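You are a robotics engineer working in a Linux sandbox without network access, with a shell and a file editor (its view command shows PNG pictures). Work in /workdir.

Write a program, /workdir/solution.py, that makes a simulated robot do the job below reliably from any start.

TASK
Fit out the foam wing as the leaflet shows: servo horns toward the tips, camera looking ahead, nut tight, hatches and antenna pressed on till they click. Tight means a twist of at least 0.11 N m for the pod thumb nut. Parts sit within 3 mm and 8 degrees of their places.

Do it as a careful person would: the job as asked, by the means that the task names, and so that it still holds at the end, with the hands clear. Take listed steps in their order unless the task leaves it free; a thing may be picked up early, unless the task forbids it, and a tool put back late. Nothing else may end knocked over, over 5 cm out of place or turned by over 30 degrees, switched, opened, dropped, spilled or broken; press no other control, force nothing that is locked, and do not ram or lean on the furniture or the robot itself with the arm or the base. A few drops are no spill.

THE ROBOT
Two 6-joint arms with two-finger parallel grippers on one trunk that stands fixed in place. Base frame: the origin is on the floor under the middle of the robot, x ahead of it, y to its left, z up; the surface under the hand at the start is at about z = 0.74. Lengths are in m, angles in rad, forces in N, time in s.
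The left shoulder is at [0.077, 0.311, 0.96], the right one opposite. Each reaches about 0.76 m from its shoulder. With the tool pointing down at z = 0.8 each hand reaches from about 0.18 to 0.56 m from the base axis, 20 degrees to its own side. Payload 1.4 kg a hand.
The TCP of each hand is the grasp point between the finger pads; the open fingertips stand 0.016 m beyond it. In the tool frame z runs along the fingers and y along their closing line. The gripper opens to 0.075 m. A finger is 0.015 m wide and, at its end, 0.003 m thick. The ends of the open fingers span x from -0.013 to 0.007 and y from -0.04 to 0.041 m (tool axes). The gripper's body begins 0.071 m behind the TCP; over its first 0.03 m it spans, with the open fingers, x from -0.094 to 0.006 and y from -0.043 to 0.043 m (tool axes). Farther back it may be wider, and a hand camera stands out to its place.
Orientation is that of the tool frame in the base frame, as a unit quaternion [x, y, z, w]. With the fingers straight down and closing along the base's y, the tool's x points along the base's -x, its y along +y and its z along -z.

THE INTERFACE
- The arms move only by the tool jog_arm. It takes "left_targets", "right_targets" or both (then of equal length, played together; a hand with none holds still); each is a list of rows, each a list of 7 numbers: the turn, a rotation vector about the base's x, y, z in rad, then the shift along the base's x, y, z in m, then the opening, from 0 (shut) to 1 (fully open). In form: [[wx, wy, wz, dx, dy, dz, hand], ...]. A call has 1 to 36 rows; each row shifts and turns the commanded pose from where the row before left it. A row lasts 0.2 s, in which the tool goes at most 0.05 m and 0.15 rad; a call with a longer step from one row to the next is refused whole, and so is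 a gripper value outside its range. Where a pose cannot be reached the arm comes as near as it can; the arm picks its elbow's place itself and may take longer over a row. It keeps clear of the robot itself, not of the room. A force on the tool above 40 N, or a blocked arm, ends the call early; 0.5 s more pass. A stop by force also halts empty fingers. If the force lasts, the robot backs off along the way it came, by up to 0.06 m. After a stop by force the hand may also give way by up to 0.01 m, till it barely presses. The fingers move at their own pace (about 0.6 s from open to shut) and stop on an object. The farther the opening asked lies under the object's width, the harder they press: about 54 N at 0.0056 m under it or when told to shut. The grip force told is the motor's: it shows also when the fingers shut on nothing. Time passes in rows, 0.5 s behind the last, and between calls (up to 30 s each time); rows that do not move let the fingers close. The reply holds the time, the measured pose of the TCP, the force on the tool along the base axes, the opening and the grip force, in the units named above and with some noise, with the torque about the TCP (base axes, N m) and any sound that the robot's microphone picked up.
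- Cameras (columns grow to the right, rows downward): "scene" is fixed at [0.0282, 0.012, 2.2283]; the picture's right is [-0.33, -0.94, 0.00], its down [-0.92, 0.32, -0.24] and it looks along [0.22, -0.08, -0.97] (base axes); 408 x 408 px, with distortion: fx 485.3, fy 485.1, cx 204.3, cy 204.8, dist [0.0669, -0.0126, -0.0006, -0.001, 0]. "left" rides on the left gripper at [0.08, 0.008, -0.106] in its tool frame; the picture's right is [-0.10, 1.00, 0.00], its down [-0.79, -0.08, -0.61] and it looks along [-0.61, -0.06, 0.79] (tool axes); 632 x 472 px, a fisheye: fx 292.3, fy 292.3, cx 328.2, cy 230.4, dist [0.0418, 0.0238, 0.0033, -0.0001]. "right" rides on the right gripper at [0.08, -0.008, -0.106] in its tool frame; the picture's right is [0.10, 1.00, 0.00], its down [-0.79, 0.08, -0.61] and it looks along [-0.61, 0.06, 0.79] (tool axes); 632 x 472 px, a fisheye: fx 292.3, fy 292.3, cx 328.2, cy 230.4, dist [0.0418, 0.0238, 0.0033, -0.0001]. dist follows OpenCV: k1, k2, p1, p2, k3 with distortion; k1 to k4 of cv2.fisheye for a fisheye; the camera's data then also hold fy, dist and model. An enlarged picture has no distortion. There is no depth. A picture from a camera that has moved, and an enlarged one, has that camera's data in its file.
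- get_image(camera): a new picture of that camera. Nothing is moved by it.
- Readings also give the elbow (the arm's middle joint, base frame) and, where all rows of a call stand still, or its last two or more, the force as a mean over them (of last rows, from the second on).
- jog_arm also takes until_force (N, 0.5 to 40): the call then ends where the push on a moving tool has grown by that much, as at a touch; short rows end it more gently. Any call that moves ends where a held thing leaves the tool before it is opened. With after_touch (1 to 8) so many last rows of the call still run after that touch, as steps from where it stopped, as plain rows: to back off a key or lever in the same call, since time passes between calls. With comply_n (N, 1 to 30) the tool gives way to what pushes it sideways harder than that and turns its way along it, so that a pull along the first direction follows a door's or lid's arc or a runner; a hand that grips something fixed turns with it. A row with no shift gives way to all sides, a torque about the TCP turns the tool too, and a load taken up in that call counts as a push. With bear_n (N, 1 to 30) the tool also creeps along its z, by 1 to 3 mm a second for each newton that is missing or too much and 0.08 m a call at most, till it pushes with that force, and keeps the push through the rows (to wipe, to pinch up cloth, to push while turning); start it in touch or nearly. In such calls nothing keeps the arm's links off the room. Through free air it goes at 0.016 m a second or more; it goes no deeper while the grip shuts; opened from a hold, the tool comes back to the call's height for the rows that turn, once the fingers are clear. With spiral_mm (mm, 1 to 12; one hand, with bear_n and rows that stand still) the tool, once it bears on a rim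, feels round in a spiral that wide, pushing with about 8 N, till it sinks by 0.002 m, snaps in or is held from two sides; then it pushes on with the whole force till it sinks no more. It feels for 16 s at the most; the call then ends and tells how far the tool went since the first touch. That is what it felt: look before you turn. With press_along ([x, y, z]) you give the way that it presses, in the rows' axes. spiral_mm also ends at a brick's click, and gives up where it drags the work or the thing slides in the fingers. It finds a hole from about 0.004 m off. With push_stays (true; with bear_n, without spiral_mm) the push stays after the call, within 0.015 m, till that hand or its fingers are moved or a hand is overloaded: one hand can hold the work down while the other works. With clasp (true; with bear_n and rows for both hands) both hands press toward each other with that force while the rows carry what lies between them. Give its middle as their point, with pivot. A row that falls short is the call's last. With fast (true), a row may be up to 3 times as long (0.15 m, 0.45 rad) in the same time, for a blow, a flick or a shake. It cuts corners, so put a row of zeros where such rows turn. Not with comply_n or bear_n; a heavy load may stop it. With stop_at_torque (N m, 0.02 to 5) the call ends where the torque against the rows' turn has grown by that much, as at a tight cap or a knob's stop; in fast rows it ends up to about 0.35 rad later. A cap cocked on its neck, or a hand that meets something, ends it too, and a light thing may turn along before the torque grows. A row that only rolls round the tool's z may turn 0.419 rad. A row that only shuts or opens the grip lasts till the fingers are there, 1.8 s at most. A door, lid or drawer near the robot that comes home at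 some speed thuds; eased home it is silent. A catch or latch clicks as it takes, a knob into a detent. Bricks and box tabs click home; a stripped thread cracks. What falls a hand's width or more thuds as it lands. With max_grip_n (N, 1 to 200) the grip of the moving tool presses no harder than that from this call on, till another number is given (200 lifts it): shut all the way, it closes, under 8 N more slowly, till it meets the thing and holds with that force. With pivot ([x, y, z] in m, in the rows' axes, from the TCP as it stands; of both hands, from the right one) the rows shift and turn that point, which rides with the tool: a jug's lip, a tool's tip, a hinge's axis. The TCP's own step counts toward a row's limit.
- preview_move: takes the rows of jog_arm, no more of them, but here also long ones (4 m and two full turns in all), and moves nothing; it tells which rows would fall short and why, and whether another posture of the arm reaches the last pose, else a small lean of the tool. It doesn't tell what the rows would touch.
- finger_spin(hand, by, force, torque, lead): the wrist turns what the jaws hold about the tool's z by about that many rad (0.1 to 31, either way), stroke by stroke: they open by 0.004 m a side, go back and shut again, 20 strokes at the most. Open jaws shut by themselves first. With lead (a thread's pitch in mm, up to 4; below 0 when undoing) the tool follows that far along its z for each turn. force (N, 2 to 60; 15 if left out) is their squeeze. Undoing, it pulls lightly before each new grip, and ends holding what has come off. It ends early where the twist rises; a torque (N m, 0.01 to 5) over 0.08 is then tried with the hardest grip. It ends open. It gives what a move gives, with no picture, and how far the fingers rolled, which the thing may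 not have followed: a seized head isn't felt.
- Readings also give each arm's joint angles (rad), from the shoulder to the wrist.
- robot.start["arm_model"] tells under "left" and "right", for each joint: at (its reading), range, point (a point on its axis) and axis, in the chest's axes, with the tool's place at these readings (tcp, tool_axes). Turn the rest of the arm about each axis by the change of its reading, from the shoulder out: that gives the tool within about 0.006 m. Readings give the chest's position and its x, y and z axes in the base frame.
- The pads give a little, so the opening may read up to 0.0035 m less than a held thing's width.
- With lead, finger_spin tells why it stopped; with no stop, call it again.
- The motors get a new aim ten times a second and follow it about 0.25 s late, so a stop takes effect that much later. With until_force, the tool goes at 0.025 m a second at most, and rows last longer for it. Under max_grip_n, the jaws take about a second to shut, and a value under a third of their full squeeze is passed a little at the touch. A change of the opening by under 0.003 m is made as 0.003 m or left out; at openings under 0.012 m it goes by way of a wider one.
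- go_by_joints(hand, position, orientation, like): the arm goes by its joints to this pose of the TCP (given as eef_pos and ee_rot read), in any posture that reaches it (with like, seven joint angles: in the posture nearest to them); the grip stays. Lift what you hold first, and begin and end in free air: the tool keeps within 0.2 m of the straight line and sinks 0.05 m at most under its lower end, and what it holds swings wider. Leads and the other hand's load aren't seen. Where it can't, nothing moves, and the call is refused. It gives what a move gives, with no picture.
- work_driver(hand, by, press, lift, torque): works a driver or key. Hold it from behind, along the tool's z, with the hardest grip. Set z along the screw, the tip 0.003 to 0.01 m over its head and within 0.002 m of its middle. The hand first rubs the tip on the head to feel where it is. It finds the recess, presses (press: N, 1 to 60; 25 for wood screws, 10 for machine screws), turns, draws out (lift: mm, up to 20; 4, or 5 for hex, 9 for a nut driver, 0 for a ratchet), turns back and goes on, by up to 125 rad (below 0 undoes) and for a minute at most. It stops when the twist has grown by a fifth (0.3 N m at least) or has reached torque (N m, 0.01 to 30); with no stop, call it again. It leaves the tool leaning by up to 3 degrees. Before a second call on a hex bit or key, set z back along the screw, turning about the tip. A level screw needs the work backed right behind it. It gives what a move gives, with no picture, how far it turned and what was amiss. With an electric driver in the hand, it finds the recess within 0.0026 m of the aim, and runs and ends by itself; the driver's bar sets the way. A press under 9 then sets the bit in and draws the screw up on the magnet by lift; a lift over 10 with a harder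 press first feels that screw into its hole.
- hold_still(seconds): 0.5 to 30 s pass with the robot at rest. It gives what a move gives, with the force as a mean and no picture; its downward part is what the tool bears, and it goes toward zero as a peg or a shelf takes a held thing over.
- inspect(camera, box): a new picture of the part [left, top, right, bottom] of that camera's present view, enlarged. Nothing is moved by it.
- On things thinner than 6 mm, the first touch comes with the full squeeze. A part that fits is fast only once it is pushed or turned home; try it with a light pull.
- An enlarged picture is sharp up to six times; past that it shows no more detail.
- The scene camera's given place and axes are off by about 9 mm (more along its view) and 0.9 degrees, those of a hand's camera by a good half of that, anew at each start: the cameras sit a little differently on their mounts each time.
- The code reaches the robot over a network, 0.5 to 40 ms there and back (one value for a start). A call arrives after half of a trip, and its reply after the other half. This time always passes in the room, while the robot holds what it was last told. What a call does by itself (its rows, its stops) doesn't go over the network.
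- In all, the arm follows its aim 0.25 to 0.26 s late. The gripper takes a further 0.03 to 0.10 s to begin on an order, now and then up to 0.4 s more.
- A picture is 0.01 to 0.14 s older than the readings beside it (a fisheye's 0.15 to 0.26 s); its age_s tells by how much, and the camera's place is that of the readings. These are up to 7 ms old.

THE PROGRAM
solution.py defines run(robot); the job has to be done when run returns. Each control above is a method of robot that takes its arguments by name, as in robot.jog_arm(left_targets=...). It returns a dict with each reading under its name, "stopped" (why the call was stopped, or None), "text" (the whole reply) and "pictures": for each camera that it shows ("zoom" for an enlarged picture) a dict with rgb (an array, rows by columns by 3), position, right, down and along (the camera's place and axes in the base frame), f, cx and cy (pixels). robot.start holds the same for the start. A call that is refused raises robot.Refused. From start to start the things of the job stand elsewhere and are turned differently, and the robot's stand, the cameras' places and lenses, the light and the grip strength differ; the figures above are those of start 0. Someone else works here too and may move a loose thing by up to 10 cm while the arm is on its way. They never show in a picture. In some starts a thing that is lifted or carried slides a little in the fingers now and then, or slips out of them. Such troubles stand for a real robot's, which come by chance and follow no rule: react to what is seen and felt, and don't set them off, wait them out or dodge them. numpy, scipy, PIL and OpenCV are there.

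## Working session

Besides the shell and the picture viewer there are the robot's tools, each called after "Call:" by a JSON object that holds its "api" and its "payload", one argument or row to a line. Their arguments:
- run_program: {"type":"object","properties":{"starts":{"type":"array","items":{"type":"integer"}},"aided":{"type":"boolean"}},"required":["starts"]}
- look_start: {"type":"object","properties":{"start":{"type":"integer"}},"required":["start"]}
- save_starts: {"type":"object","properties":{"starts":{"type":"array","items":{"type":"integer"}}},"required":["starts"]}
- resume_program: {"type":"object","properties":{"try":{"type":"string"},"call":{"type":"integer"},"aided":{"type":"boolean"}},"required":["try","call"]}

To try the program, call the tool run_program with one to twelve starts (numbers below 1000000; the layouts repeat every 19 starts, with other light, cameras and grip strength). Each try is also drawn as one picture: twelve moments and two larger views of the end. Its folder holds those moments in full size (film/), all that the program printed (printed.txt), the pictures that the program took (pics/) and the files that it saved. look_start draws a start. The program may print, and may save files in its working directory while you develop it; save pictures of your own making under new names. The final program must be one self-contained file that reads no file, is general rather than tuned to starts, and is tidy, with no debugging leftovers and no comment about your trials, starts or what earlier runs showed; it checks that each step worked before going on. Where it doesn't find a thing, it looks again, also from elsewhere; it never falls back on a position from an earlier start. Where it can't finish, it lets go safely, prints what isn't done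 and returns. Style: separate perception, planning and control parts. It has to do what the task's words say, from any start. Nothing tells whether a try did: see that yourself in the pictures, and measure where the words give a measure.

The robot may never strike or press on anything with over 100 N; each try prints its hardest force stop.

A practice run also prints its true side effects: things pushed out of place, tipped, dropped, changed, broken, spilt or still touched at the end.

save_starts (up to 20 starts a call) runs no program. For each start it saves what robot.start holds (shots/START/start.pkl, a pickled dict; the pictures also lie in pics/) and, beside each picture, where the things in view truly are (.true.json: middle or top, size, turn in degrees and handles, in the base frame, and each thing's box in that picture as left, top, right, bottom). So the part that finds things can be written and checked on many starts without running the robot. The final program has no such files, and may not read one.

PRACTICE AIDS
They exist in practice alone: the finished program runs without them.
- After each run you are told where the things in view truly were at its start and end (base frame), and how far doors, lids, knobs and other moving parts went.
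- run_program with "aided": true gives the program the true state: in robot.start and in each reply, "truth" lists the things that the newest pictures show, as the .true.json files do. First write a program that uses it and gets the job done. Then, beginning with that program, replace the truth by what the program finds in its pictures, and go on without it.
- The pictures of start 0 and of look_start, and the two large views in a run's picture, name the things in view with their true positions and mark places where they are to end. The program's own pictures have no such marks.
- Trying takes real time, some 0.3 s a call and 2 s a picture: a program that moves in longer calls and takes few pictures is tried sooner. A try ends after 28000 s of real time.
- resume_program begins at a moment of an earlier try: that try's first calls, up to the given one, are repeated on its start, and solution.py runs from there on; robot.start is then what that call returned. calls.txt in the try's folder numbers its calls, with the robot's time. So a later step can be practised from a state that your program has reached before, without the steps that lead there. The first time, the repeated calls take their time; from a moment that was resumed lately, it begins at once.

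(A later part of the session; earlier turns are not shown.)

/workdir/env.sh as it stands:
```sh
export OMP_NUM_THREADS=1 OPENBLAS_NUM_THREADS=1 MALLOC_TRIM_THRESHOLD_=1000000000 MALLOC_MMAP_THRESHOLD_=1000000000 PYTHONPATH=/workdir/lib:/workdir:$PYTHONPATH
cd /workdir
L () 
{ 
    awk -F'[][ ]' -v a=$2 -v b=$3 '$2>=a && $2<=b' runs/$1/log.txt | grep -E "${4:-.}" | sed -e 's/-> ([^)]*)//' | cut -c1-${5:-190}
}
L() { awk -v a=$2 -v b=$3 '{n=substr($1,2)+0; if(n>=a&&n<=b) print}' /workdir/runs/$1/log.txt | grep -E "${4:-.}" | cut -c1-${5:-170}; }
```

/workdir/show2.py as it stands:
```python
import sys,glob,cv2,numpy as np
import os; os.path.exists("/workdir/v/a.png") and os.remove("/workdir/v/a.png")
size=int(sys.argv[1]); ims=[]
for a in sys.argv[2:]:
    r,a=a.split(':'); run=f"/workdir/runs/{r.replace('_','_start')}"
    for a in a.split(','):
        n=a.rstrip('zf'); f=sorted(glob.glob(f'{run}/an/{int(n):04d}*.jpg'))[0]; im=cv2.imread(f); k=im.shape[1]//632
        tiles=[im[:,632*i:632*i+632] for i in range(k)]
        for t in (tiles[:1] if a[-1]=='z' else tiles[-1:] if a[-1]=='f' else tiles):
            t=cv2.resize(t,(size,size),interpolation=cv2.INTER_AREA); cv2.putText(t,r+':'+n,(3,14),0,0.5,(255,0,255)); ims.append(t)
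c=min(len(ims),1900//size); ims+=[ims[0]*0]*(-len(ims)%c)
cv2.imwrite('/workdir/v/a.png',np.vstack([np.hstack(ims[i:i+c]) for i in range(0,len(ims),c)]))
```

```bash
cd /workdir; source env.sh; python3 show2.py 632 032_10:169z,173z,177z; grep -n "def grounded" -A22 src/e_search.py;  grep -n "def settle_on_edges" -A16 src/e_search.py; grep -n "def identify" -A45 src/e_search.py
```

```text
228:def grounded(kind, frame, floor, eye):
229-    """The pose of a part, slid along the line of sight onto the floor if it all but touches that."""
230-    excess, sight = apply(frame, kind.shape.corners)[:, 2].min() - floor, frame[:3, 3] - eye
231-    return shift(*-excess * sight / sight[2]) @ frame if excess < 3 else frame
232-
233-
234-def settle_on_edges(view, kind, frame, blockers=()):
235-    """Fits a part near a resting pose, letting it lean only where the edges ask for that.
236-    Gives how likely it is that the part is there, from 0 to 1, and its pose."""
237-    reach = np.clip(np.linalg.norm(view.camera[:3, 3] - frame[:3, 3]) / 300, 0.6, 1.2) * np.array([4, 2, 1.2])
238-    fit = view.fit(kind.shape, frame, resting_doubt(kind, frame, 4, 8, 1.5, 1), reach, blockers)
239-    if 0.25 < fit.support < 0.72:
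240-        leaning = view.fit(kind.shape, fit.frame, resting_doubt(kind, fit.frame, 4, 8, 4, 10), np.r_[reach[0], reach], blockers)
241-        fit = leaning if leaning.support > fit.support + 0.07 else fit
242-    return max(colour_score(view, kind, fit.frame), 0) ** 0.5 * fit.support, levelled(kind, fit.frame)
243-
244-
245-CERTAIN, SURE, LIKELY = 0.66, 0.56, 0.42      # scores of a part that has been seen
246-PRINT = 0.12                                    # the least contrast of lettering
247-
248-
249-def identify(view, kind, point, floor, slack, thorough=False):
250-    """The likeliest pose of a part near a line of sight, as settle_on_edges gives it."""
234:def settle_on_edges(view, kind, frame, blockers=()):
235-    """Fits a part near a resting pose, letting it lean only where the edges ask for that.
236-    Gives how likely it is that the part is there, from 0 to 1, and its pose."""
237-    reach = np.clip(np.linalg.norm(view.camera[:3, 3] - frame[:3, 3]) / 300, 0.6, 1.2) * np.array([4, 2, 1.2])
238-    fit = view.fit(kind.shape, frame, resting_doubt(kind, frame, 4, 8, 1.5, 1), reach, blockers)
239-    if 0.25 < fit.support < 0.72:
240-        leaning = view.fit(kind.shape, fit.frame, resting_doubt(kind, fit.frame, 4, 8, 4, 10), np.r_[reach[0], reach], blockers)
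241-        fit = leaning if leaning.support > fit.support + 0.07 else fit
242-    return max(colour_score(view, kind, fit.frame), 0) ** 0.5 * fit.support, levelled(kind, fit.frame)
243-
244-
245-CERTAIN, SURE, LIKELY = 0.66, 0.56, 0.42      # scores of a part that has been seen
246-PRINT = 0.12                                    # the least contrast of lettering
247-
248-
249-def identify(view, kind, point, floor, slack, thorough=False):
250-    """The likeliest pose of a part near a line of sight, as settle_on_edges gives it."""
249:def identify(view, kind, point, floor, slack, thorough=False):
250-    """The likeliest pose of a part near a line of sight, as settle_on_edges gives it."""
251-    best = (0.0, None)
252-    for down in kind.rests:
253-        for colour, frame in poses_near(view, kind, point, floor, down, slack)[:2]:
254-            edge_on = kind.thin and kind.turns == 1 and abs(unit(view.camera[:3, 3] - point) @ frame[:3, 1]) < 0.2
255-            if colour > 0.25 and not edge_on:
256-                score, frame = settle_on_edges(view, kind, frame)
257-                best = max(best, (score * (1 if down[2] < -0.99 else 0.88), frame), key=lambda entry: entry[0])
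258-        if best[0] > (0.85 if thorough else SURE):
259-            break
260-    return best
261-
262-
263-def lettering_contrast(view, kind, frame):
264-    """How strongly print shows where a part in this pose has its lettering, or None if that is out of sight."""
265-    a, b = kind.lettering
266-    x, y = np.meshgrid(np.arange(-a, a, 0.4), np.arange(-b, b, 0.4))
267-    points = apply(frame, np.stack([x, y, np.full_like(x, kind.shape.high[2])], -1))
268-    colours, shown = view.colours(points)
269-    if unit(view.camera[:3, 3] - points.mean((0, 1))) @ frame[:3, 2] < 0.3 or shown.mean() < 0.7:
270-        return None
271-    brightness = np.log(colours + 10)
272-    detail = np.abs(brightness - cv2.GaussianBlur(brightness, (0, 0), 4)).max(-1)
273-    return float(np.percentile(detail[shown], 75))
```

View /workdir/v/a.png

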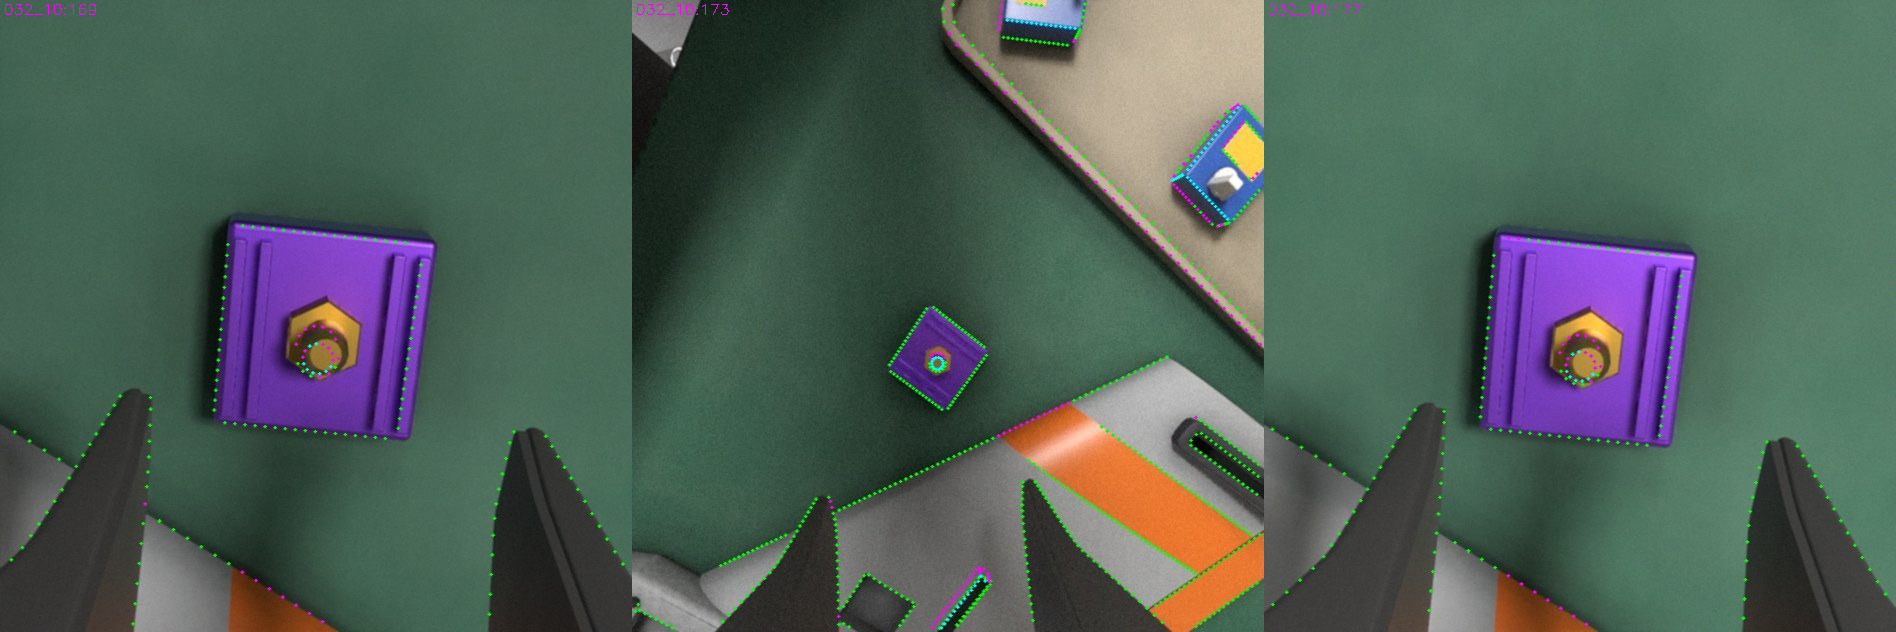

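```bash
cd /workdir; source env.sh; for s in 8 11 13; do echo "## $s"; awk '/===== right fin/{f=1} f' runs/032_start$s/log.txt | grep -E "NOTE|SEAT|=====|Error|plan " | cut -c1-165 | head -16; done
```

```text
## 8
[317 572s] ===== right fin real 1383s cpu 217s mem 270
[317 572s] plan 1.9s right fin right fin 5.3 left tilt 60 head -10 open 13 short 0.0 > left tilt 60 head 0 open 12 short 0.0 tip (22.9 0.0 48.8) w 4.0
[317 572s] plan 2.1s right fin right fin 5.3 left tilt 60 head -11 open 13 short 0.0 > left tilt 60 head 0 open 12 short 0.0 tip (22.9 0.0 48.8) w 4.0
[321 582s] plan 1.5s right fin right fin 5.4 left tilt 60 head -8 open 13 short 0.0 > left tilt 60 head 0 open 12 short 0.0 tip (22.9 0.0 48.8) w 4.0
[321 582s] plan 3.0s right fin right fin 5.4 left tilt 60 head -11 open 13 short 0.0 > left tilt 60 head 0 open 12 short 0.0 tip (22.9 0.0 48.8) w 4.0
[324 593s] plan 1.6s right fin right fin 5.5 left tilt 60 head -8 open 13 short 0.0 > left tilt 60 head 0 open 12 short 0.0 tip (22.9 0.0 48.8) w 4.0
[324 593s] plan 1.7s right fin right fin 5.5 left tilt 60 head -11 open 13 short 0.0 > left tilt 60 head 0 open 12 short 0.0 tip (22.9 0.0 48.8) w 4.0
[326 593s] plan 1.0s right fin right fin 5.5 left tilt 60 head -8 open 13 short 0.0 > left tilt 60 head 0 open 12 short 0.0 tip (22.9 0.0 48.8) w 4.0
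[326 593s] plan 1.0s right fin right fin 5.5 left tilt 60 head -11 open 13 short 0.0 > left tilt 60 head 0 open 12 short 0.0 tip (22.9 0.0 48.8) w 4.0
[328 593s] plan 1.1s right fin right fin 5.5 left tilt 60 head -8 open 13 short 0.0 > left tilt 60 head 0 open 12 short 0.0 tip (22.9 0.0 48.8) w 4.0
[328 593s] plan 1.1s right fin right fin 5.5 left tilt 60 head -11 open 13 short 0.0 > left tilt 60 head 0 open 12 short 0.0 tip (22.9 0.0 48.8) w 4.0
[330 593s] plan 1.1s right fin right fin 5.5 left tilt 60 head -8 open 13 short 0.0 > left tilt 60 head 0 open 12 short 0.0 tip (22.9 0.0 48.8) w 4.0
[330 593s] plan 1.0s right fin right fin 5.5 left tilt 60 head -11 open 13 short 0.0 > left tilt 60 head 0 open 12 short 0.0 tip (22.9 0.0 48.8) w 4.0
[332 593s] plan 1.1s right fin right fin 5.5 left tilt 60 head -8 open 13 short 0.0 > left tilt 60 head 0 open 12 short 0.0 tip (22.9 0.0 48.8) w 4.0
[332 593s] plan 1.1s right fin right fin 5.5 left tilt 60 head -11 open 13 short 0.0 > left tilt 60 head 0 open 12 short 0.0 tip (22.9 0.0 48.8) w 4.0
[334 593s] plan 1.3s right fin right fin 5.5 left tilt 60 head -8 open 13 short 0.0 > left tilt 60 head 0 open 12 short 0.0 tip (22.9 0.0 48.8) w 4.0
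## 11
[314 495s] ===== right fin real 1215s cpu 134s mem 292
[314 495s] plan 0.8s right fin right fin 2.7 left tilt 45 head -2 open 13 short 0.0 > left tilt 45 head -0 open 12 short 0.0 tip (22.7 0.0 48.2) w 4.0
[314 495s] plan 0.1s right fin right fin 2.6 left tilt 45 head -2 open 13 short 0.0 > left tilt 45 head -0 open 12 short 0.0 tip (22.7 0.0 48.2) w 4.0
[318 502s] plan 0.1s right fin right fin 2.7 left tilt 45 head -2 open 13 short 0.0 > left tilt 45 head 0 open 12 short 0.0 tip (22.7 0.0 48.2) w 4.0
[318 502s] plan 0.1s right fin right fin 2.6 left tilt 45 head -1 open 13 short 0.0 > left tilt 45 head 0 open 12 short 0.0 tip (22.7 0.0 48.2) w 4.0
[321 506s] plan 0.1s right fin right fin 2.7 left tilt 45 head -2 open 13 short 0.0 > left tilt 45 head 0 open 12 short 0.0 tip (22.7 0.0 48.2) w 4.0
[321 506s] plan 0.1s right fin right fin 2.6 left tilt 45 head -1 open 13 short 0.0 > left tilt 45 head 0 open 12 short 0.0 tip (22.7 0.0 48.2) w 4.0
[323 506s] plan 0.1s right fin right fin 2.7 left tilt 45 head -2 open 13 short 0.0 > left tilt 45 head 0 open 12 short 0.0 tip (22.7 0.0 48.2) w 4.0
[323 506s] plan 0.1s right fin right fin 2.6 left tilt 45 head -1 open 13 short 0.0 > left tilt 45 head 0 open 12 short 0.0 tip (22.7 0.0 48.2) w 4.0
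[325 506s] plan 0.1s right fin right fin 2.7 left tilt 45 head -2 open 13 short 0.0 > left tilt 45 head 0 open 12 short 0.0 tip (22.7 0.0 48.2) w 4.0
[325 506s] plan 0.1s right fin right fin 2.6 left tilt 45 head -1 open 13 short 0.0 > left tilt 45 head 0 open 12 short 0.0 tip (22.7 0.0 48.2) w 4.0
[327 506s] plan 0.2s right fin right fin 2.7 left tilt 45 head -2 open 13 short 0.0 > left tilt 45 head 0 open 12 short 0.0 tip (22.7 0.0 48.2) w 4.0
[327 506s] plan 0.2s right fin right fin 2.6 left tilt 45 head -1 open 13 short 0.0 > left tilt 45 head 0 open 12 short 0.0 tip (22.7 0.0 48.2) w 4.0
[329 506s] plan 0.1s right fin right fin 2.7 left tilt 45 head -2 open 13 short 0.0 > left tilt 45 head 0 open 12 short 0.0 tip (22.7 0.0 48.2) w 4.0
[329 506s] plan 0.1s right fin right fin 2.6 left tilt 45 head -1 open 13 short 0.0 > left tilt 45 head 0 open 12 short 0.0 tip (22.7 0.0 48.2) w 4.0
[331 506s] plan 0.2s right fin right fin 2.7 left tilt 45 head -2 open 13 short 0.0 > left tilt 45 head 0 open 12 short 0.0 tip (22.7 0.0 48.2) w 4.0
## 13
[329 488s] ===== right fin real 1242s cpu 134s mem 265
[329 488s] plan 0.6s right fin right fin 3.8 right tilt 60 head -2 open 13 short 0.0 > right tilt 60 head -4 open 12 short 0.0 tip (22.9 0.0 48.8) w 4.0
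[329 488s] plan 1.9s right fin right fin 5.0 right tilt 60 head -1 open 13 short 0.0 > right tilt 60 head -4 open 12 short 0.0 tip (22.9 0.0 48.8) w 4.0
[338 502s] NOTE the fingers did not get around the fin
[339 504s] plan 2.1s right fin right fin 6.2 right tilt 60 head -3 open 13 short 0.0 > right tilt 60 head -4 open 12 short 0.0 tip (25.5 0.0 47.3) w 4.0
[339 504s] plan 1.2s right fin right fin 5.0 right tilt 60 head -1 open 13 short 0.0 > right tilt 60 head -4 open 12 short 0.0 tip (22.9 0.0 48.8) w 4.0
[342 508s] plan 2.1s right fin right fin 6.2 right tilt 60 head -3 open 13 short 0.0 > right tilt 60 head -4 open 12 short 0.0 tip (25.5 0.0 47.3) w 4.0
[342 508s] plan 0.1s right fin right fin 4.9 right tilt 60 head -1 open 13 short 0.0 > right tilt 60 head -4 open 12 short 0.0 tip (22.9 0.0 48.8) w 4.0
[345 513s] plan 5.2s right fin right fin 6.2 right tilt 60 head -3 open 13 short 0.0 > right tilt 60 head -4 open 12 short 0.0 tip (25.5 0.0 47.3) w 4.0
[345 513s] plan 3.0s right fin right fin 5.0 right tilt 60 head -2 open 13 short 0.0 > right tilt 60 head -4 open 12 short 0.0 tip (22.9 0.0 48.8) w 4.0
[347 513s] plan 1.4s right fin right fin 6.2 right tilt 60 head -3 open 13 short 0.0 > right tilt 60 head -4 open 12 short 0.0 tip (25.5 0.0 47.3) w 4.0
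[347 513s] plan 1.3s right fin right fin 5.0 right tilt 60 head -2 open 13 short 0.0 > right tilt 60 head -4 open 12 short 0.0 tip (22.9 0.0 48.8) w 4.0
[349 513s] plan 1.3s right fin right fin 6.2 right tilt 60 head -3 open 13 short 0.0 > right tilt 60 head -4 open 12 short 0.0 tip (25.5 0.0 47.3) w 4.0
[349 513s] plan 1.2s right fin right fin 5.0 right tilt 60 head -2 open 13 short 0.0 > right tilt 60 head -4 open 12 short 0.0 tip (22.9 0.0 48.8) w 4.0
[351 513s] plan 3.0s right fin right fin 6.2 right tilt 60 head -3 open 13 short 0.0 > right tilt 60 head -4 open 12 short 0.0 tip (25.5 0.0 47.3) w 4.0
[351 513s] plan 2.2s right fin right fin 5.0 right tilt 60 head -2 open 13 short 0.0 > right tilt 60 head -4 open 12 short 0.0 tip (22.9 0.0 48.8) w 4.0
```

```bash
cd /workdir; source env.sh; L 032_start11 314 323 "look|locate|NOTE|search" 150; L 032_start8 317 324 "look|locate|NOTE|search" 150;  L 032_start13 329 345 . 150 | grep -v plan; python3 show2.py 632 032_11:318z 032_8:321z 032_13:333z
```

```text
[314 495s] look R wing (1.6 0.8 0.1 | -0.0 0.1 -0.2)
[318 502s] look L wing (-2.7 -1.7 0.6 | -0.5 -0.3 -0.5)
[318 502s] locate 1.8s fin False 0.45 (0.0 0.0 0.0 | 0.0 0.0 0.0) up 1.00 oriented False
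[318 502s] search 0s fin:0.63
[321 506s] look L wing (0.0 0.7 -0.1 | -0.0 -0.0 0.1)
[321 506s] locate 1.2s fin False 0.63 (0.0 0.0 0.0 | 0.0 0.0 0.0) up 1.00 oriented False
[321 506s] search 0s fin:0.66
[323 506s] look L wing (-0.1 -0.1 0.0 | 0.0 -0.0 0.0)
[323 506s] locate 2.1s fin False 0.66 (0.0 0.0 0.0 | 0.0 0.0 0.0) up 1.00 oriented False
[323 506s] search 0s fin:0.67
[317 572s] look R wing (3.9 1.7 0.1 | 0.1 0.1 0.2)
[321 582s] look L wing (0.4 -0.2 0.4 | -0.5 0.1 -0.1)
[321 582s] locate 2.9s fin False 0.73 (0.0 0.0 0.0 | 0.0 0.0 0.0) up 1.00 oriented False
[321 582s] search 4s fin:0.54
[324 593s] look L NO WING (-0.1 -0.3 -0.7 | 0.2 0.1 0.0)
[324 593s] locate 2.3s fin False 0.83 (0.0 0.0 0.0 | 0.0 0.0 0.0) up 1.00 oriented False
[324 593s] search 3s fin:0.56
[329 488s] look R wing (2.5 0.9 -0.5 | 0.1 0.0 0.2)
[329 488s] SEAT antenna True out 1.1 0.60 (-0.8 -0.4 1.0 | -0.1 0.5 0.2) not in truth
[329 488s] ===== right fin real 1242s cpu 134s mem 265
[330 494s] R 11r (9.4 338.1 0.2) -> (352.5 197.2 850.4) F (-0.4 -2.2 0.2) w13.0    
[332 494s] look R wing (-2.3 -0.7 -4.7 | -0.6 -0.1 0.3)
[332 494s] locate 1.8s fin True 0.43 (-1.1 0.2 1.8 | 0.0 0.0 -1.8) up 1.00 oriented True
[333 498s] R 2r (17.7 -0.8 -27.3) -> (367.5 194.8 817.5) F (0.1 -1.9 -0.3) w13.0    
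[334 499s] R 2r (1.1 1.3 -9.1) -> (369.0 197.6 809.4) F (0.2 -1.8 -0.8) w13.0    
[335 500s] R 2r (-0.3 -1.5 -7.1) -> (369.3 196.7 801.4) F (0.2 -0.9 -0.3) w13.0    
[336 501s] R 1r (-0.7 -0.6 1.0) -> (368.2 197.3 803.1) F (-1.2 -3.0 -0.3) w13.0    
[337 502s] R 1r (0.4 -1.2 -0.7) -> (369.5 195.4 801.4) F (0.0 2.9 -0.5) w13.0    
[338 502s] R 1r (-1.0 0.7 1.0) -> (368.8 194.4 798.6) F (0.4 0.0 -0.9) w13.0    
[338 502s] NOTE the fingers did not get around the fin
[339 504s] R 4r (-0.1 -0.3 50.2) -> (369.3 193.3 846.6) F (-1.3 -2.8 -1.4) w13.0    
[340 508s] R 2r (65.4 1.2 -1.0) -> (436.3 195.5 852.8) F (0.9 3.5 -0.7) w13.0    
[342 508s] look R wing (2.1 -0.5 2.5 | 0.3 0.1 -0.3)
[342 508s] locate 2.0s fin False 0.72 (0.0 0.0 0.0 | 0.0 0.0 0.0) up 1.00 oriented False
[342 508s] search 0s fin:0.65
[343 513s] R 1r (-4.7 0.0 -9.5) -> (433.4 194.2 847.3) F (-1.1 -1.1 0.4) w13.0    
[345 513s] look R wing (0.3 -1.5 -2.6 | -0.3 0.1 -0.2)
[345 513s] locate 3.2s fin False 0.65 (0.0 0.0 0.0 | 0.0 0.0 0.0) up 1.00 oriented False
[345 513s] search 1s fin:0.64Traceback (most recent call last):
  File "/workdir/show2.py", line 7, in <module>
    n=a.rstrip('zf'); f=sorted(glob.glob(f'{run}/an/{int(n):04d}*.jpg'))[0]; im=cv2.imread(f); k=im.shape[1]//632
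                        ~~~~~~~~~~~~~~~~~~~~~~~~~~~~~~~~~~~~~~~~~~~~~~~~^^^
IndexError: list index out of range
```

View /workdir/v/a.png

```text
The path /workdir/v/a.png does not exist. Please provide a valid path.
```

```bash
cd /workdir; source env.sh; python3 show2.py 632 032_11:318z 032_8:321z 032_13:332z 032_13:342z; grep -n "def colour_score" -A24 src/e_search.py; grep -n '"fin"' src/c_catalogue.py | cut -c1-250; grep -n "def fin_shape" -A12 src/c_catalogue.py
```

```text
198:def colour_score(view, kind, frame):
199-    return Patch(view, kind, apply(frame, kind.spot), 0).scores(frame).max()
200-
201-
202-def poses_near(view, kind, point, floor, down, slack):
203-    """Poses of a part near a line of sight with `down` pointing down, best first, each with its colour score."""
204-    eye, height = view.camera[:3, 3], apply(kind.resting(down, 0, 0, 0, floor), kind.spot)[2]
205-    spot = eye + (point - eye) * (height - eye[2]) / (point[2] - eye[2])
206-    patch = Patch(view, kind, spot, slack)
207-    period = 2 * np.pi / (kind.turns if abs(down[2]) > 0.99 else 1)
208-    angles = np.linspace(0, period, math.ceil(period * patch.half / 4.5), endpoint=False)
209-    tried = [patch.best_shift(kind.resting(down, angle, *spot[:2], floor)) for angle in angles]
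210-    peaks = [this for number, this in enumerate(tried)
211-             if this[0] >= max(tried[number - 1][0], tried[(number + 1) % len(tried)][0])]
212-    return sorted(peaks, key=lambda entry: -entry[0])
213-
214-
215-def resting_doubt(kind, frame, slide, spin, lift, lean):
216-    """The covariance of a lying part's pose: in mm and degrees along the table, then off it."""
217-    carry = adjoint(inv(frame) @ shift(*apply(frame, kind.centre)))
218-    return carry @ spread((slide, slide, lift), (lean, lean, spin)) @ carry.T
219-
220-
221-def levelled(kind, frame):
222-    """A lying part's pose without the leans that are too slight to be told from none."""
286:    "fin": Kind(make_fin(), "orange", 1, [Grip(1, (18, -2, 46), (36, 2, 77)), Grip(0, (-29.8, -2, 0), (29.8, 2, 21))],
300:                 [("fin", shift(19.7, -61.9, TRAY_FLOOR)), ("fin", shift(101.7, -61.9, TRAY_FLOOR)),
353:    Seat("right fin", "fin", shift(79.2, -202, 3.3), 18.5, 13.5, "slot"),
354:    Seat("left fin", "fin", shift(79.2, 202, 3.3), 18.5, 13.5, "slot"),
```

View /workdir/v/a.png

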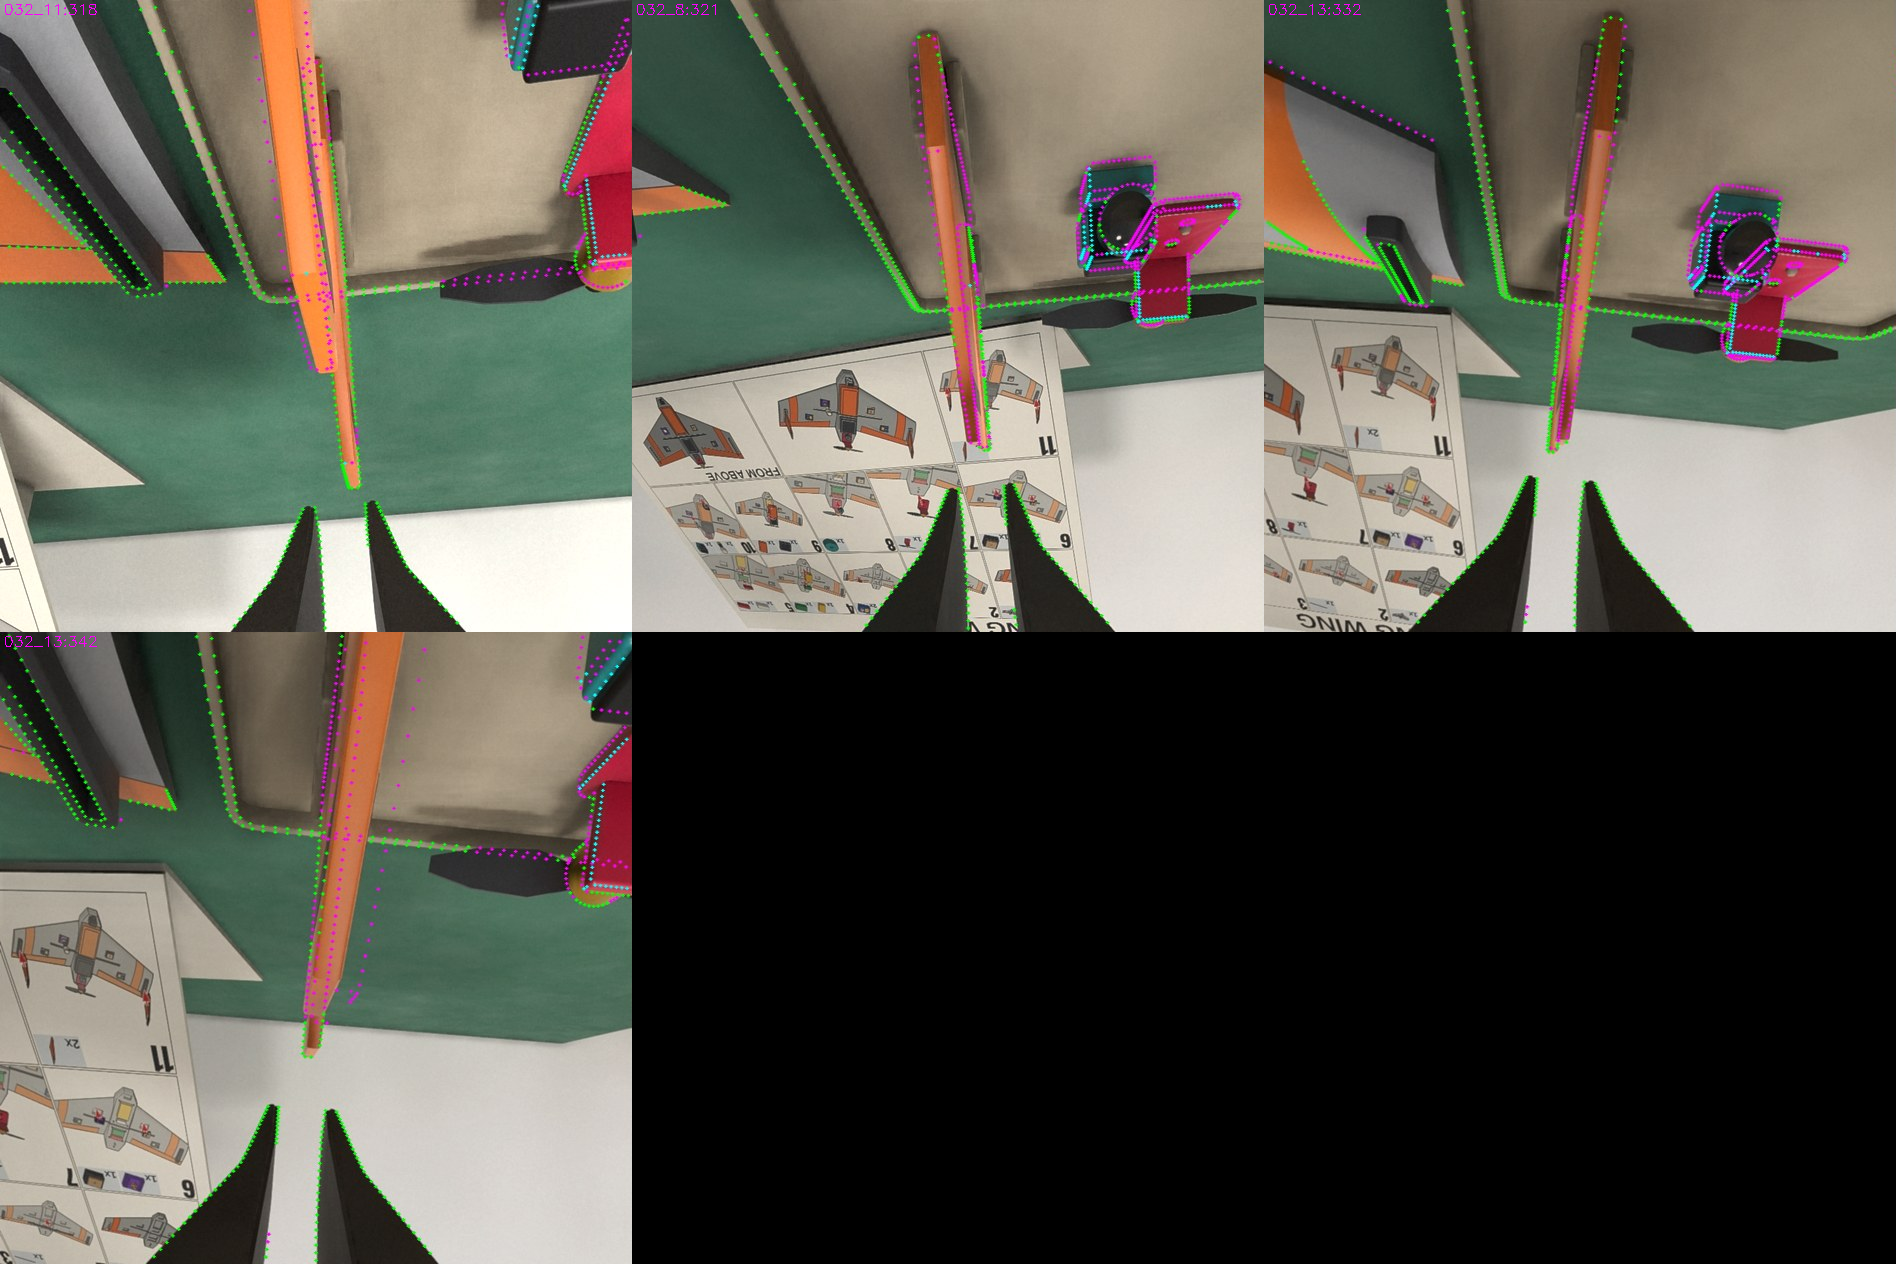

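```bash
cd /workdir; source env.sh; for s in 0 1 2 3 4 5 6 8 9 10 11 13; do echo -n "$s: "; awk '/===== antenna/{f=1} /===== right fin/{f=0} f' runs/032_start$s/log.txt | grep -oE "heard: [a-z]+|NOTE.*|SEAT antenna \S+ out \S+|===== over" | tr '\n' ';' | sed 's/===== over/O/g' | cut -c1-220; echo; done; L 032_start0 184 196 . 160; L 032_start10 283 301 . 160 | grep -v "^.*\] L "
```

```text
0: NOTE the antenna slipped out of the fingers;NOTE the antenna is not to be found;NOTE the antenna is not to be found;NOTE the antenna is gone;NOTE the antenna is gone;NOTE the antenna is gone;NOTE the antenna is gone;NOTE

1: O;heard: snap;SEAT antenna True out 1.3;

2: O;O;O;O;SEAT antenna True out 2.0;SEAT antenna False out 2.0;SEAT antenna False out 2.0;NOTE the antenna is not in its place;O;SEAT antenna False out 0.0;SEAT antenna False out 0.0;SEAT antenna False out 0.0;NOTE the ant

3: O;heard: snap;SEAT antenna True out 2.1;

4: NOTE the antenna slipped out of the fingers;O;heard: snap;SEAT antenna True out 2.0;

5: O;heard: snap;SEAT antenna True out 1.4;

6: O;heard: snap;SEAT antenna True out 1.5;

8: O;heard: snap;SEAT antenna True out 1.5;

9: O;heard: snap;SEAT antenna True out 1.1;

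10: O;O;O;O;SEAT antenna False out 0.0;SEAT antenna False out 0.0;SEAT antenna False out 0.0;NOTE the antenna is not in its place;NOTE the antenna is not to be found;NOTE the antenna is not to be found;NOTE the antenna is go

11: O;heard: snap;SEAT antenna True out 1.9;

13: O;heard: snap;SEAT antenna True out 1.1;

[184 310s] R 4r (-0.2 0.5 51.4) -> (288.4 -503.4 882.8) F (-0.7 0.9 -1.3) w39.0    
[184 310s] plan 0.1s antenna antenna 0.3 right tilt 0 head 15 open 27 short 0.0 > right tilt 0 head 1 open 22 short 0.0 tip (-1.0 0.0 27.2) w 17.6
[185 315s] R 23r (13.6 -7.2 -35.9) -> (296.8 -505.3 843.4) F (0.3 -1.0 0.1) w27.2    
[187 315s] look R wing (6.9 5.6 -2.5 | 0.2 0.8 0.7)
[187 315s] locate 1.9s antenna True 0.70 (4.7 1.4 2.7 | -0.0 0.0 -0.1) up 1.00 oriented True
[188 320s] R 2r (3.6 1.2 -35.5) -> (300.5 -501.8 806.3) F (0.8 -0.5 0.3) w27.2    
[189 321s] R 2r (0.0 0.4 -10.6) -> (300.8 -501.3 795.6) F (-0.4 -0.3 1.2) w27.2    
[190 322s] R 2r (-0.2 -0.1 -5.8) -> (299.7 -500.1 788.1) F (-0.2 -0.1 0.8) w27.2    
[191 323s] R 1r (0.9 -1.2 1.9) -> (300.4 -500.9 788.4) F (-0.1 0.8 -0.7) w27.2    
[192 324s] R 1r (0.2 -0.4 1.6) -> (300.4 -502.3 789.4) F (0.0 -0.6 -0.4) w27.2    
[193 325s] R 1r (0.0 0.0 0.0) -> (300.7 -502.1 790.1) F (0.3 -0.8 0.4) w16.0    
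[194 326s] R 4r (-0.4 0.2 45.7) -> (300.1 -501.3 834.5) F (0.4 0.8 -0.3) w16.0    
[195 328s] R 8r (73.4 329.1 4.4) -> (381.8 -178.0 842.2) F (0.3 0.0 0.2) w0.0  rel (2.6 0.7 31.8 | -0.1 -0.3 0.0)  stopped in row 8 (right hand): the held thing
[195 328s] NOTE the antenna slipped out of the fingers
[196 330s] R 4r (20.2 18.4 7.0) -> (402.1 -160.9 850.7) F (-1.5 0.1 0.7) w0.0    
[284 557s] look L wing (0.2 0.1 -1.1 | 0.2 -0.2 -0.1)
[284 557s] watch True (-1.0 -0.0 1.5 | -0.0 -0.5 0.0)
[286 567s] R 4r (-1.9 2.0 -15.9) -> (312.4 -181.4 831.4) F (-0.2 0.3 0.0) w16.1  rel (1.3 0.5 19.2 | -0.1 -0.7 -0.4)  
[288 567s] look R wing (0.1 -0.6 0.2 | -0.0 -0.1 -0.1) load 0.60 (0.1 0.1 -0.0 | 0.0 0.7 0.0) rel (0.7 -0.1 19.5 | -0.1 -0.1 -0.5) not in truth
[289 569s] R 3r (-0.7 0.1 -7.5) -> (311.0 -182.0 823.8) F (0.2 0.1 0.2) w16.1  rel (-0.8 -0.2 11.6 | -0.1 0.0 -0.5)  
[291 569s] look R wing (0.5 0.1 0.2 | 0.0 -0.0 -0.0) load 0.61 (0.0 -0.0 -0.1 | 0.0 0.0 -0.0) rel (-0.3 -0.1 11.9 | -0.1 0.0 -0.4) not in truth
[292 571s] R 3r (0.3 0.1 -2.4) -> (312.5 -181.8 821.9) F (0.2 -0.6 -1.2) w16.1  rel (0.7 0.1 9.8 | -0.1 0.0 -0.4)  
[293 572s] R 2r (-0.7 -0.1 -3.0) -> (311.8 -181.8 818.9) F (0.5 -0.6 0.7) w16.1  rel (-0.0 0.1 6.8 | -0.1 0.0 -0.4)  
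[294 573s] R 2r (0.0 -0.1 -3.0) -> (311.4 -181.8 816.0) F (-0.8 -0.2 -1.0) w15.8  rel (-0.4 0.1 3.9 | -0.2 0.0 -0.4)  
[295 576s] R 19r (0.0 0.0 -95.0) -> (309.9 -182.3 798.4) F (0.1 -0.3 3.6) w16.1  rel (-2.2 -0.5 -13.7 | -0.2 0.5 -0.3) {'until_force': 27} stopped in row 12 (ri
[297 576s] look R wing (0.1 -0.2 1.0 | -0.1 0.4 -0.0) load 0.61 (0.0 -0.0 -0.3 | -0.2 0.2 -0.0) rel (-2.6 -0.6 -12.3 | -0.1 1.0 -0.3) not in truth
[298 578s] R 2r (-0.0 -0.0 22.0) -> (309.8 -182.9 816.6) F (-1.4 -1.2 -0.5) w16.1  rel (-2.8 -1.2 4.7 | -0.2 0.9 -0.3)  
[300 578s] look R wing (-0.4 0.3 -1.6 | 0.1 -0.3 0.0) load 0.63 (0.1 0.0 -0.0 | 0.2 0.2 0.1) rel (-3.2 -1.0 3.2 | -0.4 0.8 -0.4) not in truth
[301 580s] R 1r (2.5 0.6 26.9) -> (313.5 -181.7 843.5) F (-0.5 0.1 0.0) w16.1  rel (1.4 0.4 31.7 | -0.1 -0.2 -0.1)  
```

```bash
cd /workdir; source env.sh; L 032_start0 195 240 "look|search|NOTE" 100 | head -12; L 032_start4 285 330 "slipped|held thing|search" 170 | head; python3 show2.py 632 032_0:$(L 032_start0 196 215 "look" | head -3 | sed -E 's/^\[([0-9]+).*/\1z/' | paste -sd,); grep -n "def make_antenna" -A8 src/c_catalogue.py; grep -n '"antenna":' -A2 src/c_catalogue.py
```

```text
[195 328s] NOTE the antenna slipped out of the fingers
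[198 330s] look R wing (-1.9 1.4 -1.2 | -0.9 1.1 -0.2)
[198 330s] search 14s anten:0.00
[201 339s] look R wing (0.7 0.4 1.6 | -0.1 0.1 0.3)
[201 339s] search 9s anten:0.00
[204 347s] look R wing (0.6 -0.1 1.5 | 0.8 -0.8 0.2)
[204 347s] search 13s anten:0.00
[207 357s] look R NO WING (0.3 -0.1 1.0 | 0.0 -0.1 -0.1)
[207 357s] search 3s anten:0.00
[211 366s] look L wing (-4.4 1.1 1.4 | -0.0 -0.2 -0.3)
[211 366s] search 9s anten:0.00
[215 378s] look R wing (-0.7 0.7 -0.7 | -0.7 0.7 -0.1)
[321 513s] R 7r (-36.4 252.3 9.5) -> (372.0 -200.4 840.7) F (1.0 0.9 -0.1) w0.0    stopped in row 6 (right hand): the held thing left the tool; the commanded pose is now 
[321 513s] NOTE the antenna slipped out of the fingers
[324 515s] search 1s anten:0.59*
170:def make_antenna():
171-    return Shape([lathe([(6, 0), (6, 9.8)], "gold", sides=16), lathe([(5.7, 9.8), (5.7, 18), (4.3, 19.8)], "black", sides=16),
172-                  lathe([(2.5, 19.8), (2.5, 26.6)], "black", sides=12, creases=False),
173-                  lathe([(3, 26.6), (8.8, 30.7), (8.8, 42.5), (7, 45)], "white", sides=16)])
174-
175-
176-def make_tray():
177-    """The floor and the four walls, with the edges of the rim and of the label."""
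178-    def rim(inset):
283:    "antenna": Kind(make_antenna(), "gold", 24, [Grip(1, (-1, -8.8, 31), (1, 8.8, 42.5)), Grip(2, (-4, -4, 0), (4, 4, 45))],
284-                    topples=True, tray="right"),
285-    "camera": Kind(make_camera(), "teal", 1, [Grip(1, (-3, -11.5, 10), (8, 11.5, 21.2))], knobs=[(2, 0, 24.9)]),
```

View /workdir/v/a.png

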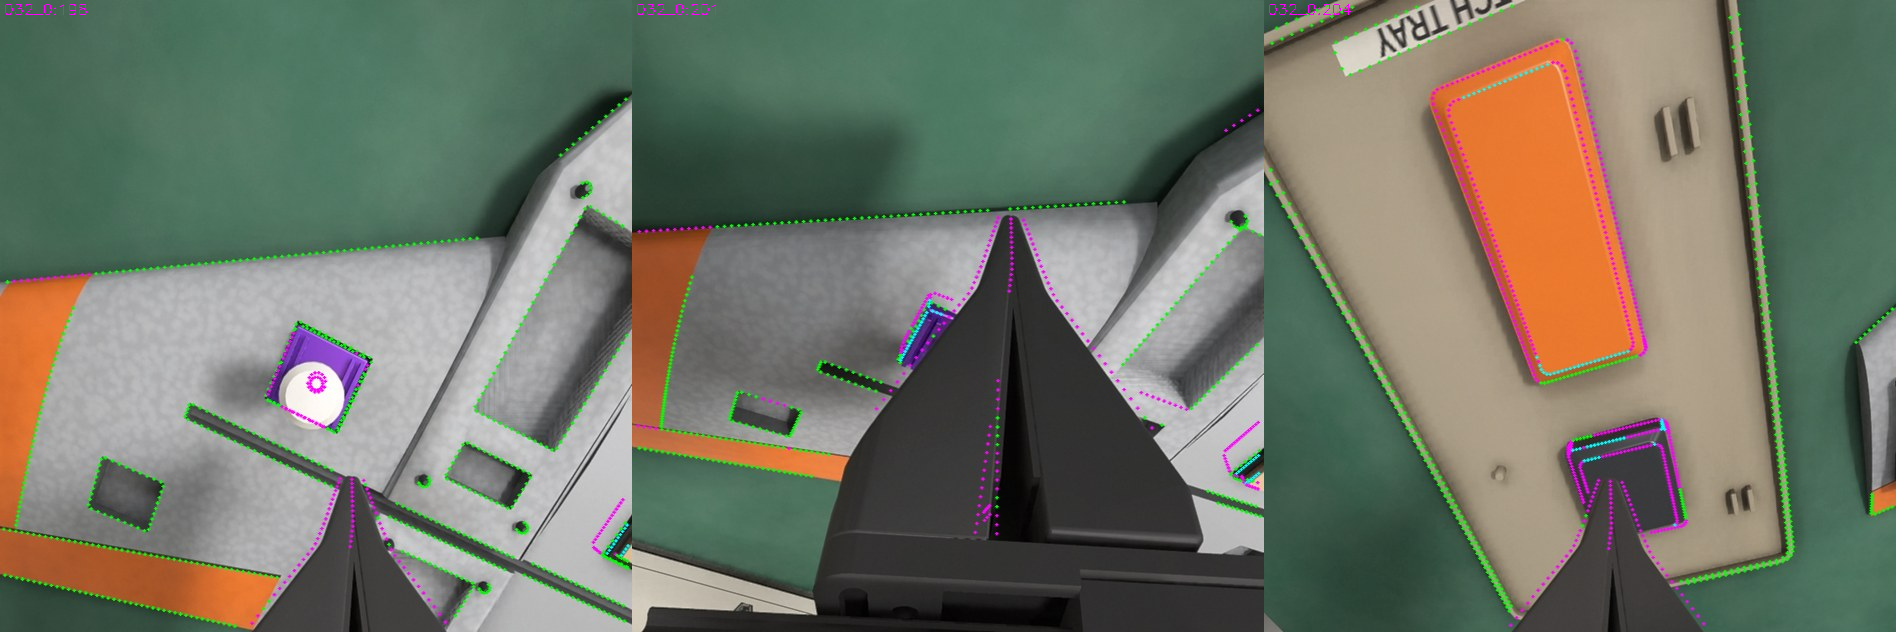

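```bash
cd /workdir; source env.sh; grep -B1 "slipped out" runs/0*/log.txt | grep -v "^--" | sed -E 's/runs.//; s/.log.txt//; s/F \([^)]*\)//; s/the commanded pose.*//; s/rel \([^)]*\)//' | paste - - | awk '{$1=$1};1' | sed -E 's/[0-9]+_start[0-9]+:\[[0-9]+ [0-9]+s\] NOTE//' | cut -c1-190; for s in 0 4; do echo start $s; grep -E "look.*load" runs/032_start$s/log.txt | sed -E 's/.*load ([0-9.]+) \(([^)]*)\).*/\2/' | awk '{if($1*$1+$3*$3>4||$6*$6>9) print}' | head -5; done
```

```text
019_start7-[51 100s] R 5r (-6.8 -5.5 -5.3) -> (400.2 -199.8 784.0) w5.0  right servo: the servo slipped out of the fingers
019_start7-[100 157s] R 4r (6.3 1.4 -0.9) -> (381.5 -204.7 787.7) w4.5  right servo: the servo slipped out of the fingers
019_start7-[179 269s] R 4r (2.2 0.1 -4.2) -> (366.4 -203.5 789.7) w0.0 stopped in row 1 (right hand): the held thing left the tool;  right servo: the servo slipped out of the fingers
022_start0- File "/workdir/lib/core.py", line 2109, in mind_load 022_start0: raise Trouble(f"the {part.name} slipped out of the fingers")
022_start0:core.Trouble: the nut slipped out of the fingers 028_start7-[83 172s] L 14r (22.0 -385.6 3.1) -> (324.8 234.5 911.7) w0.0 stopped in row 5 (left hand): the held thing left the too
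 the battery slipped out of the fingers 030_start13-[72 122s] R 6r (-104.8 102.8 -176.6) -> (296.2 28.9 812.2) w0.0 stopped in row 6 (right hand): the held thing left the tool;
 the nut slipped out of the fingers 031_start7-[113 196s] L 17r (24.8 -385.1 1.6) -> (257.7 320.8 944.0) w0.0 stopped in row 4 (left hand): the held thing left the tool;
 the battery slipped out of the fingers 031_start7-[274 408s] L 16r (-4.8 -244.4 -1.2) -> (348.6 223.1 904.7) w0.0 heard: thud stopped in row 5 (left hand): the held thing left the tool;
 the satellite slipped out of the fingers 031_start7-[546 812s] R 21r (-54.7 -188.9 14.1) -> (381.1 -355.1 822.6) w0.0 stopped in row 7 (right hand): the held thing left the tool;
 the antenna slipped out of the fingers 032_start0-[195 328s] R 8r (73.4 329.1 4.4) -> (381.8 -178.0 842.2) w0.0 stopped in row 8 (right hand): the held thing left the tool;
 the antenna slipped out of the fingers 032_start4-[321 513s] R 7r (-36.4 252.3 9.5) -> (372.0 -200.4 840.7) w0.0 stopped in row 6 (right hand): the held thing left the tool;
 the antenna slipped out of the fingers
start 0
start 4
```

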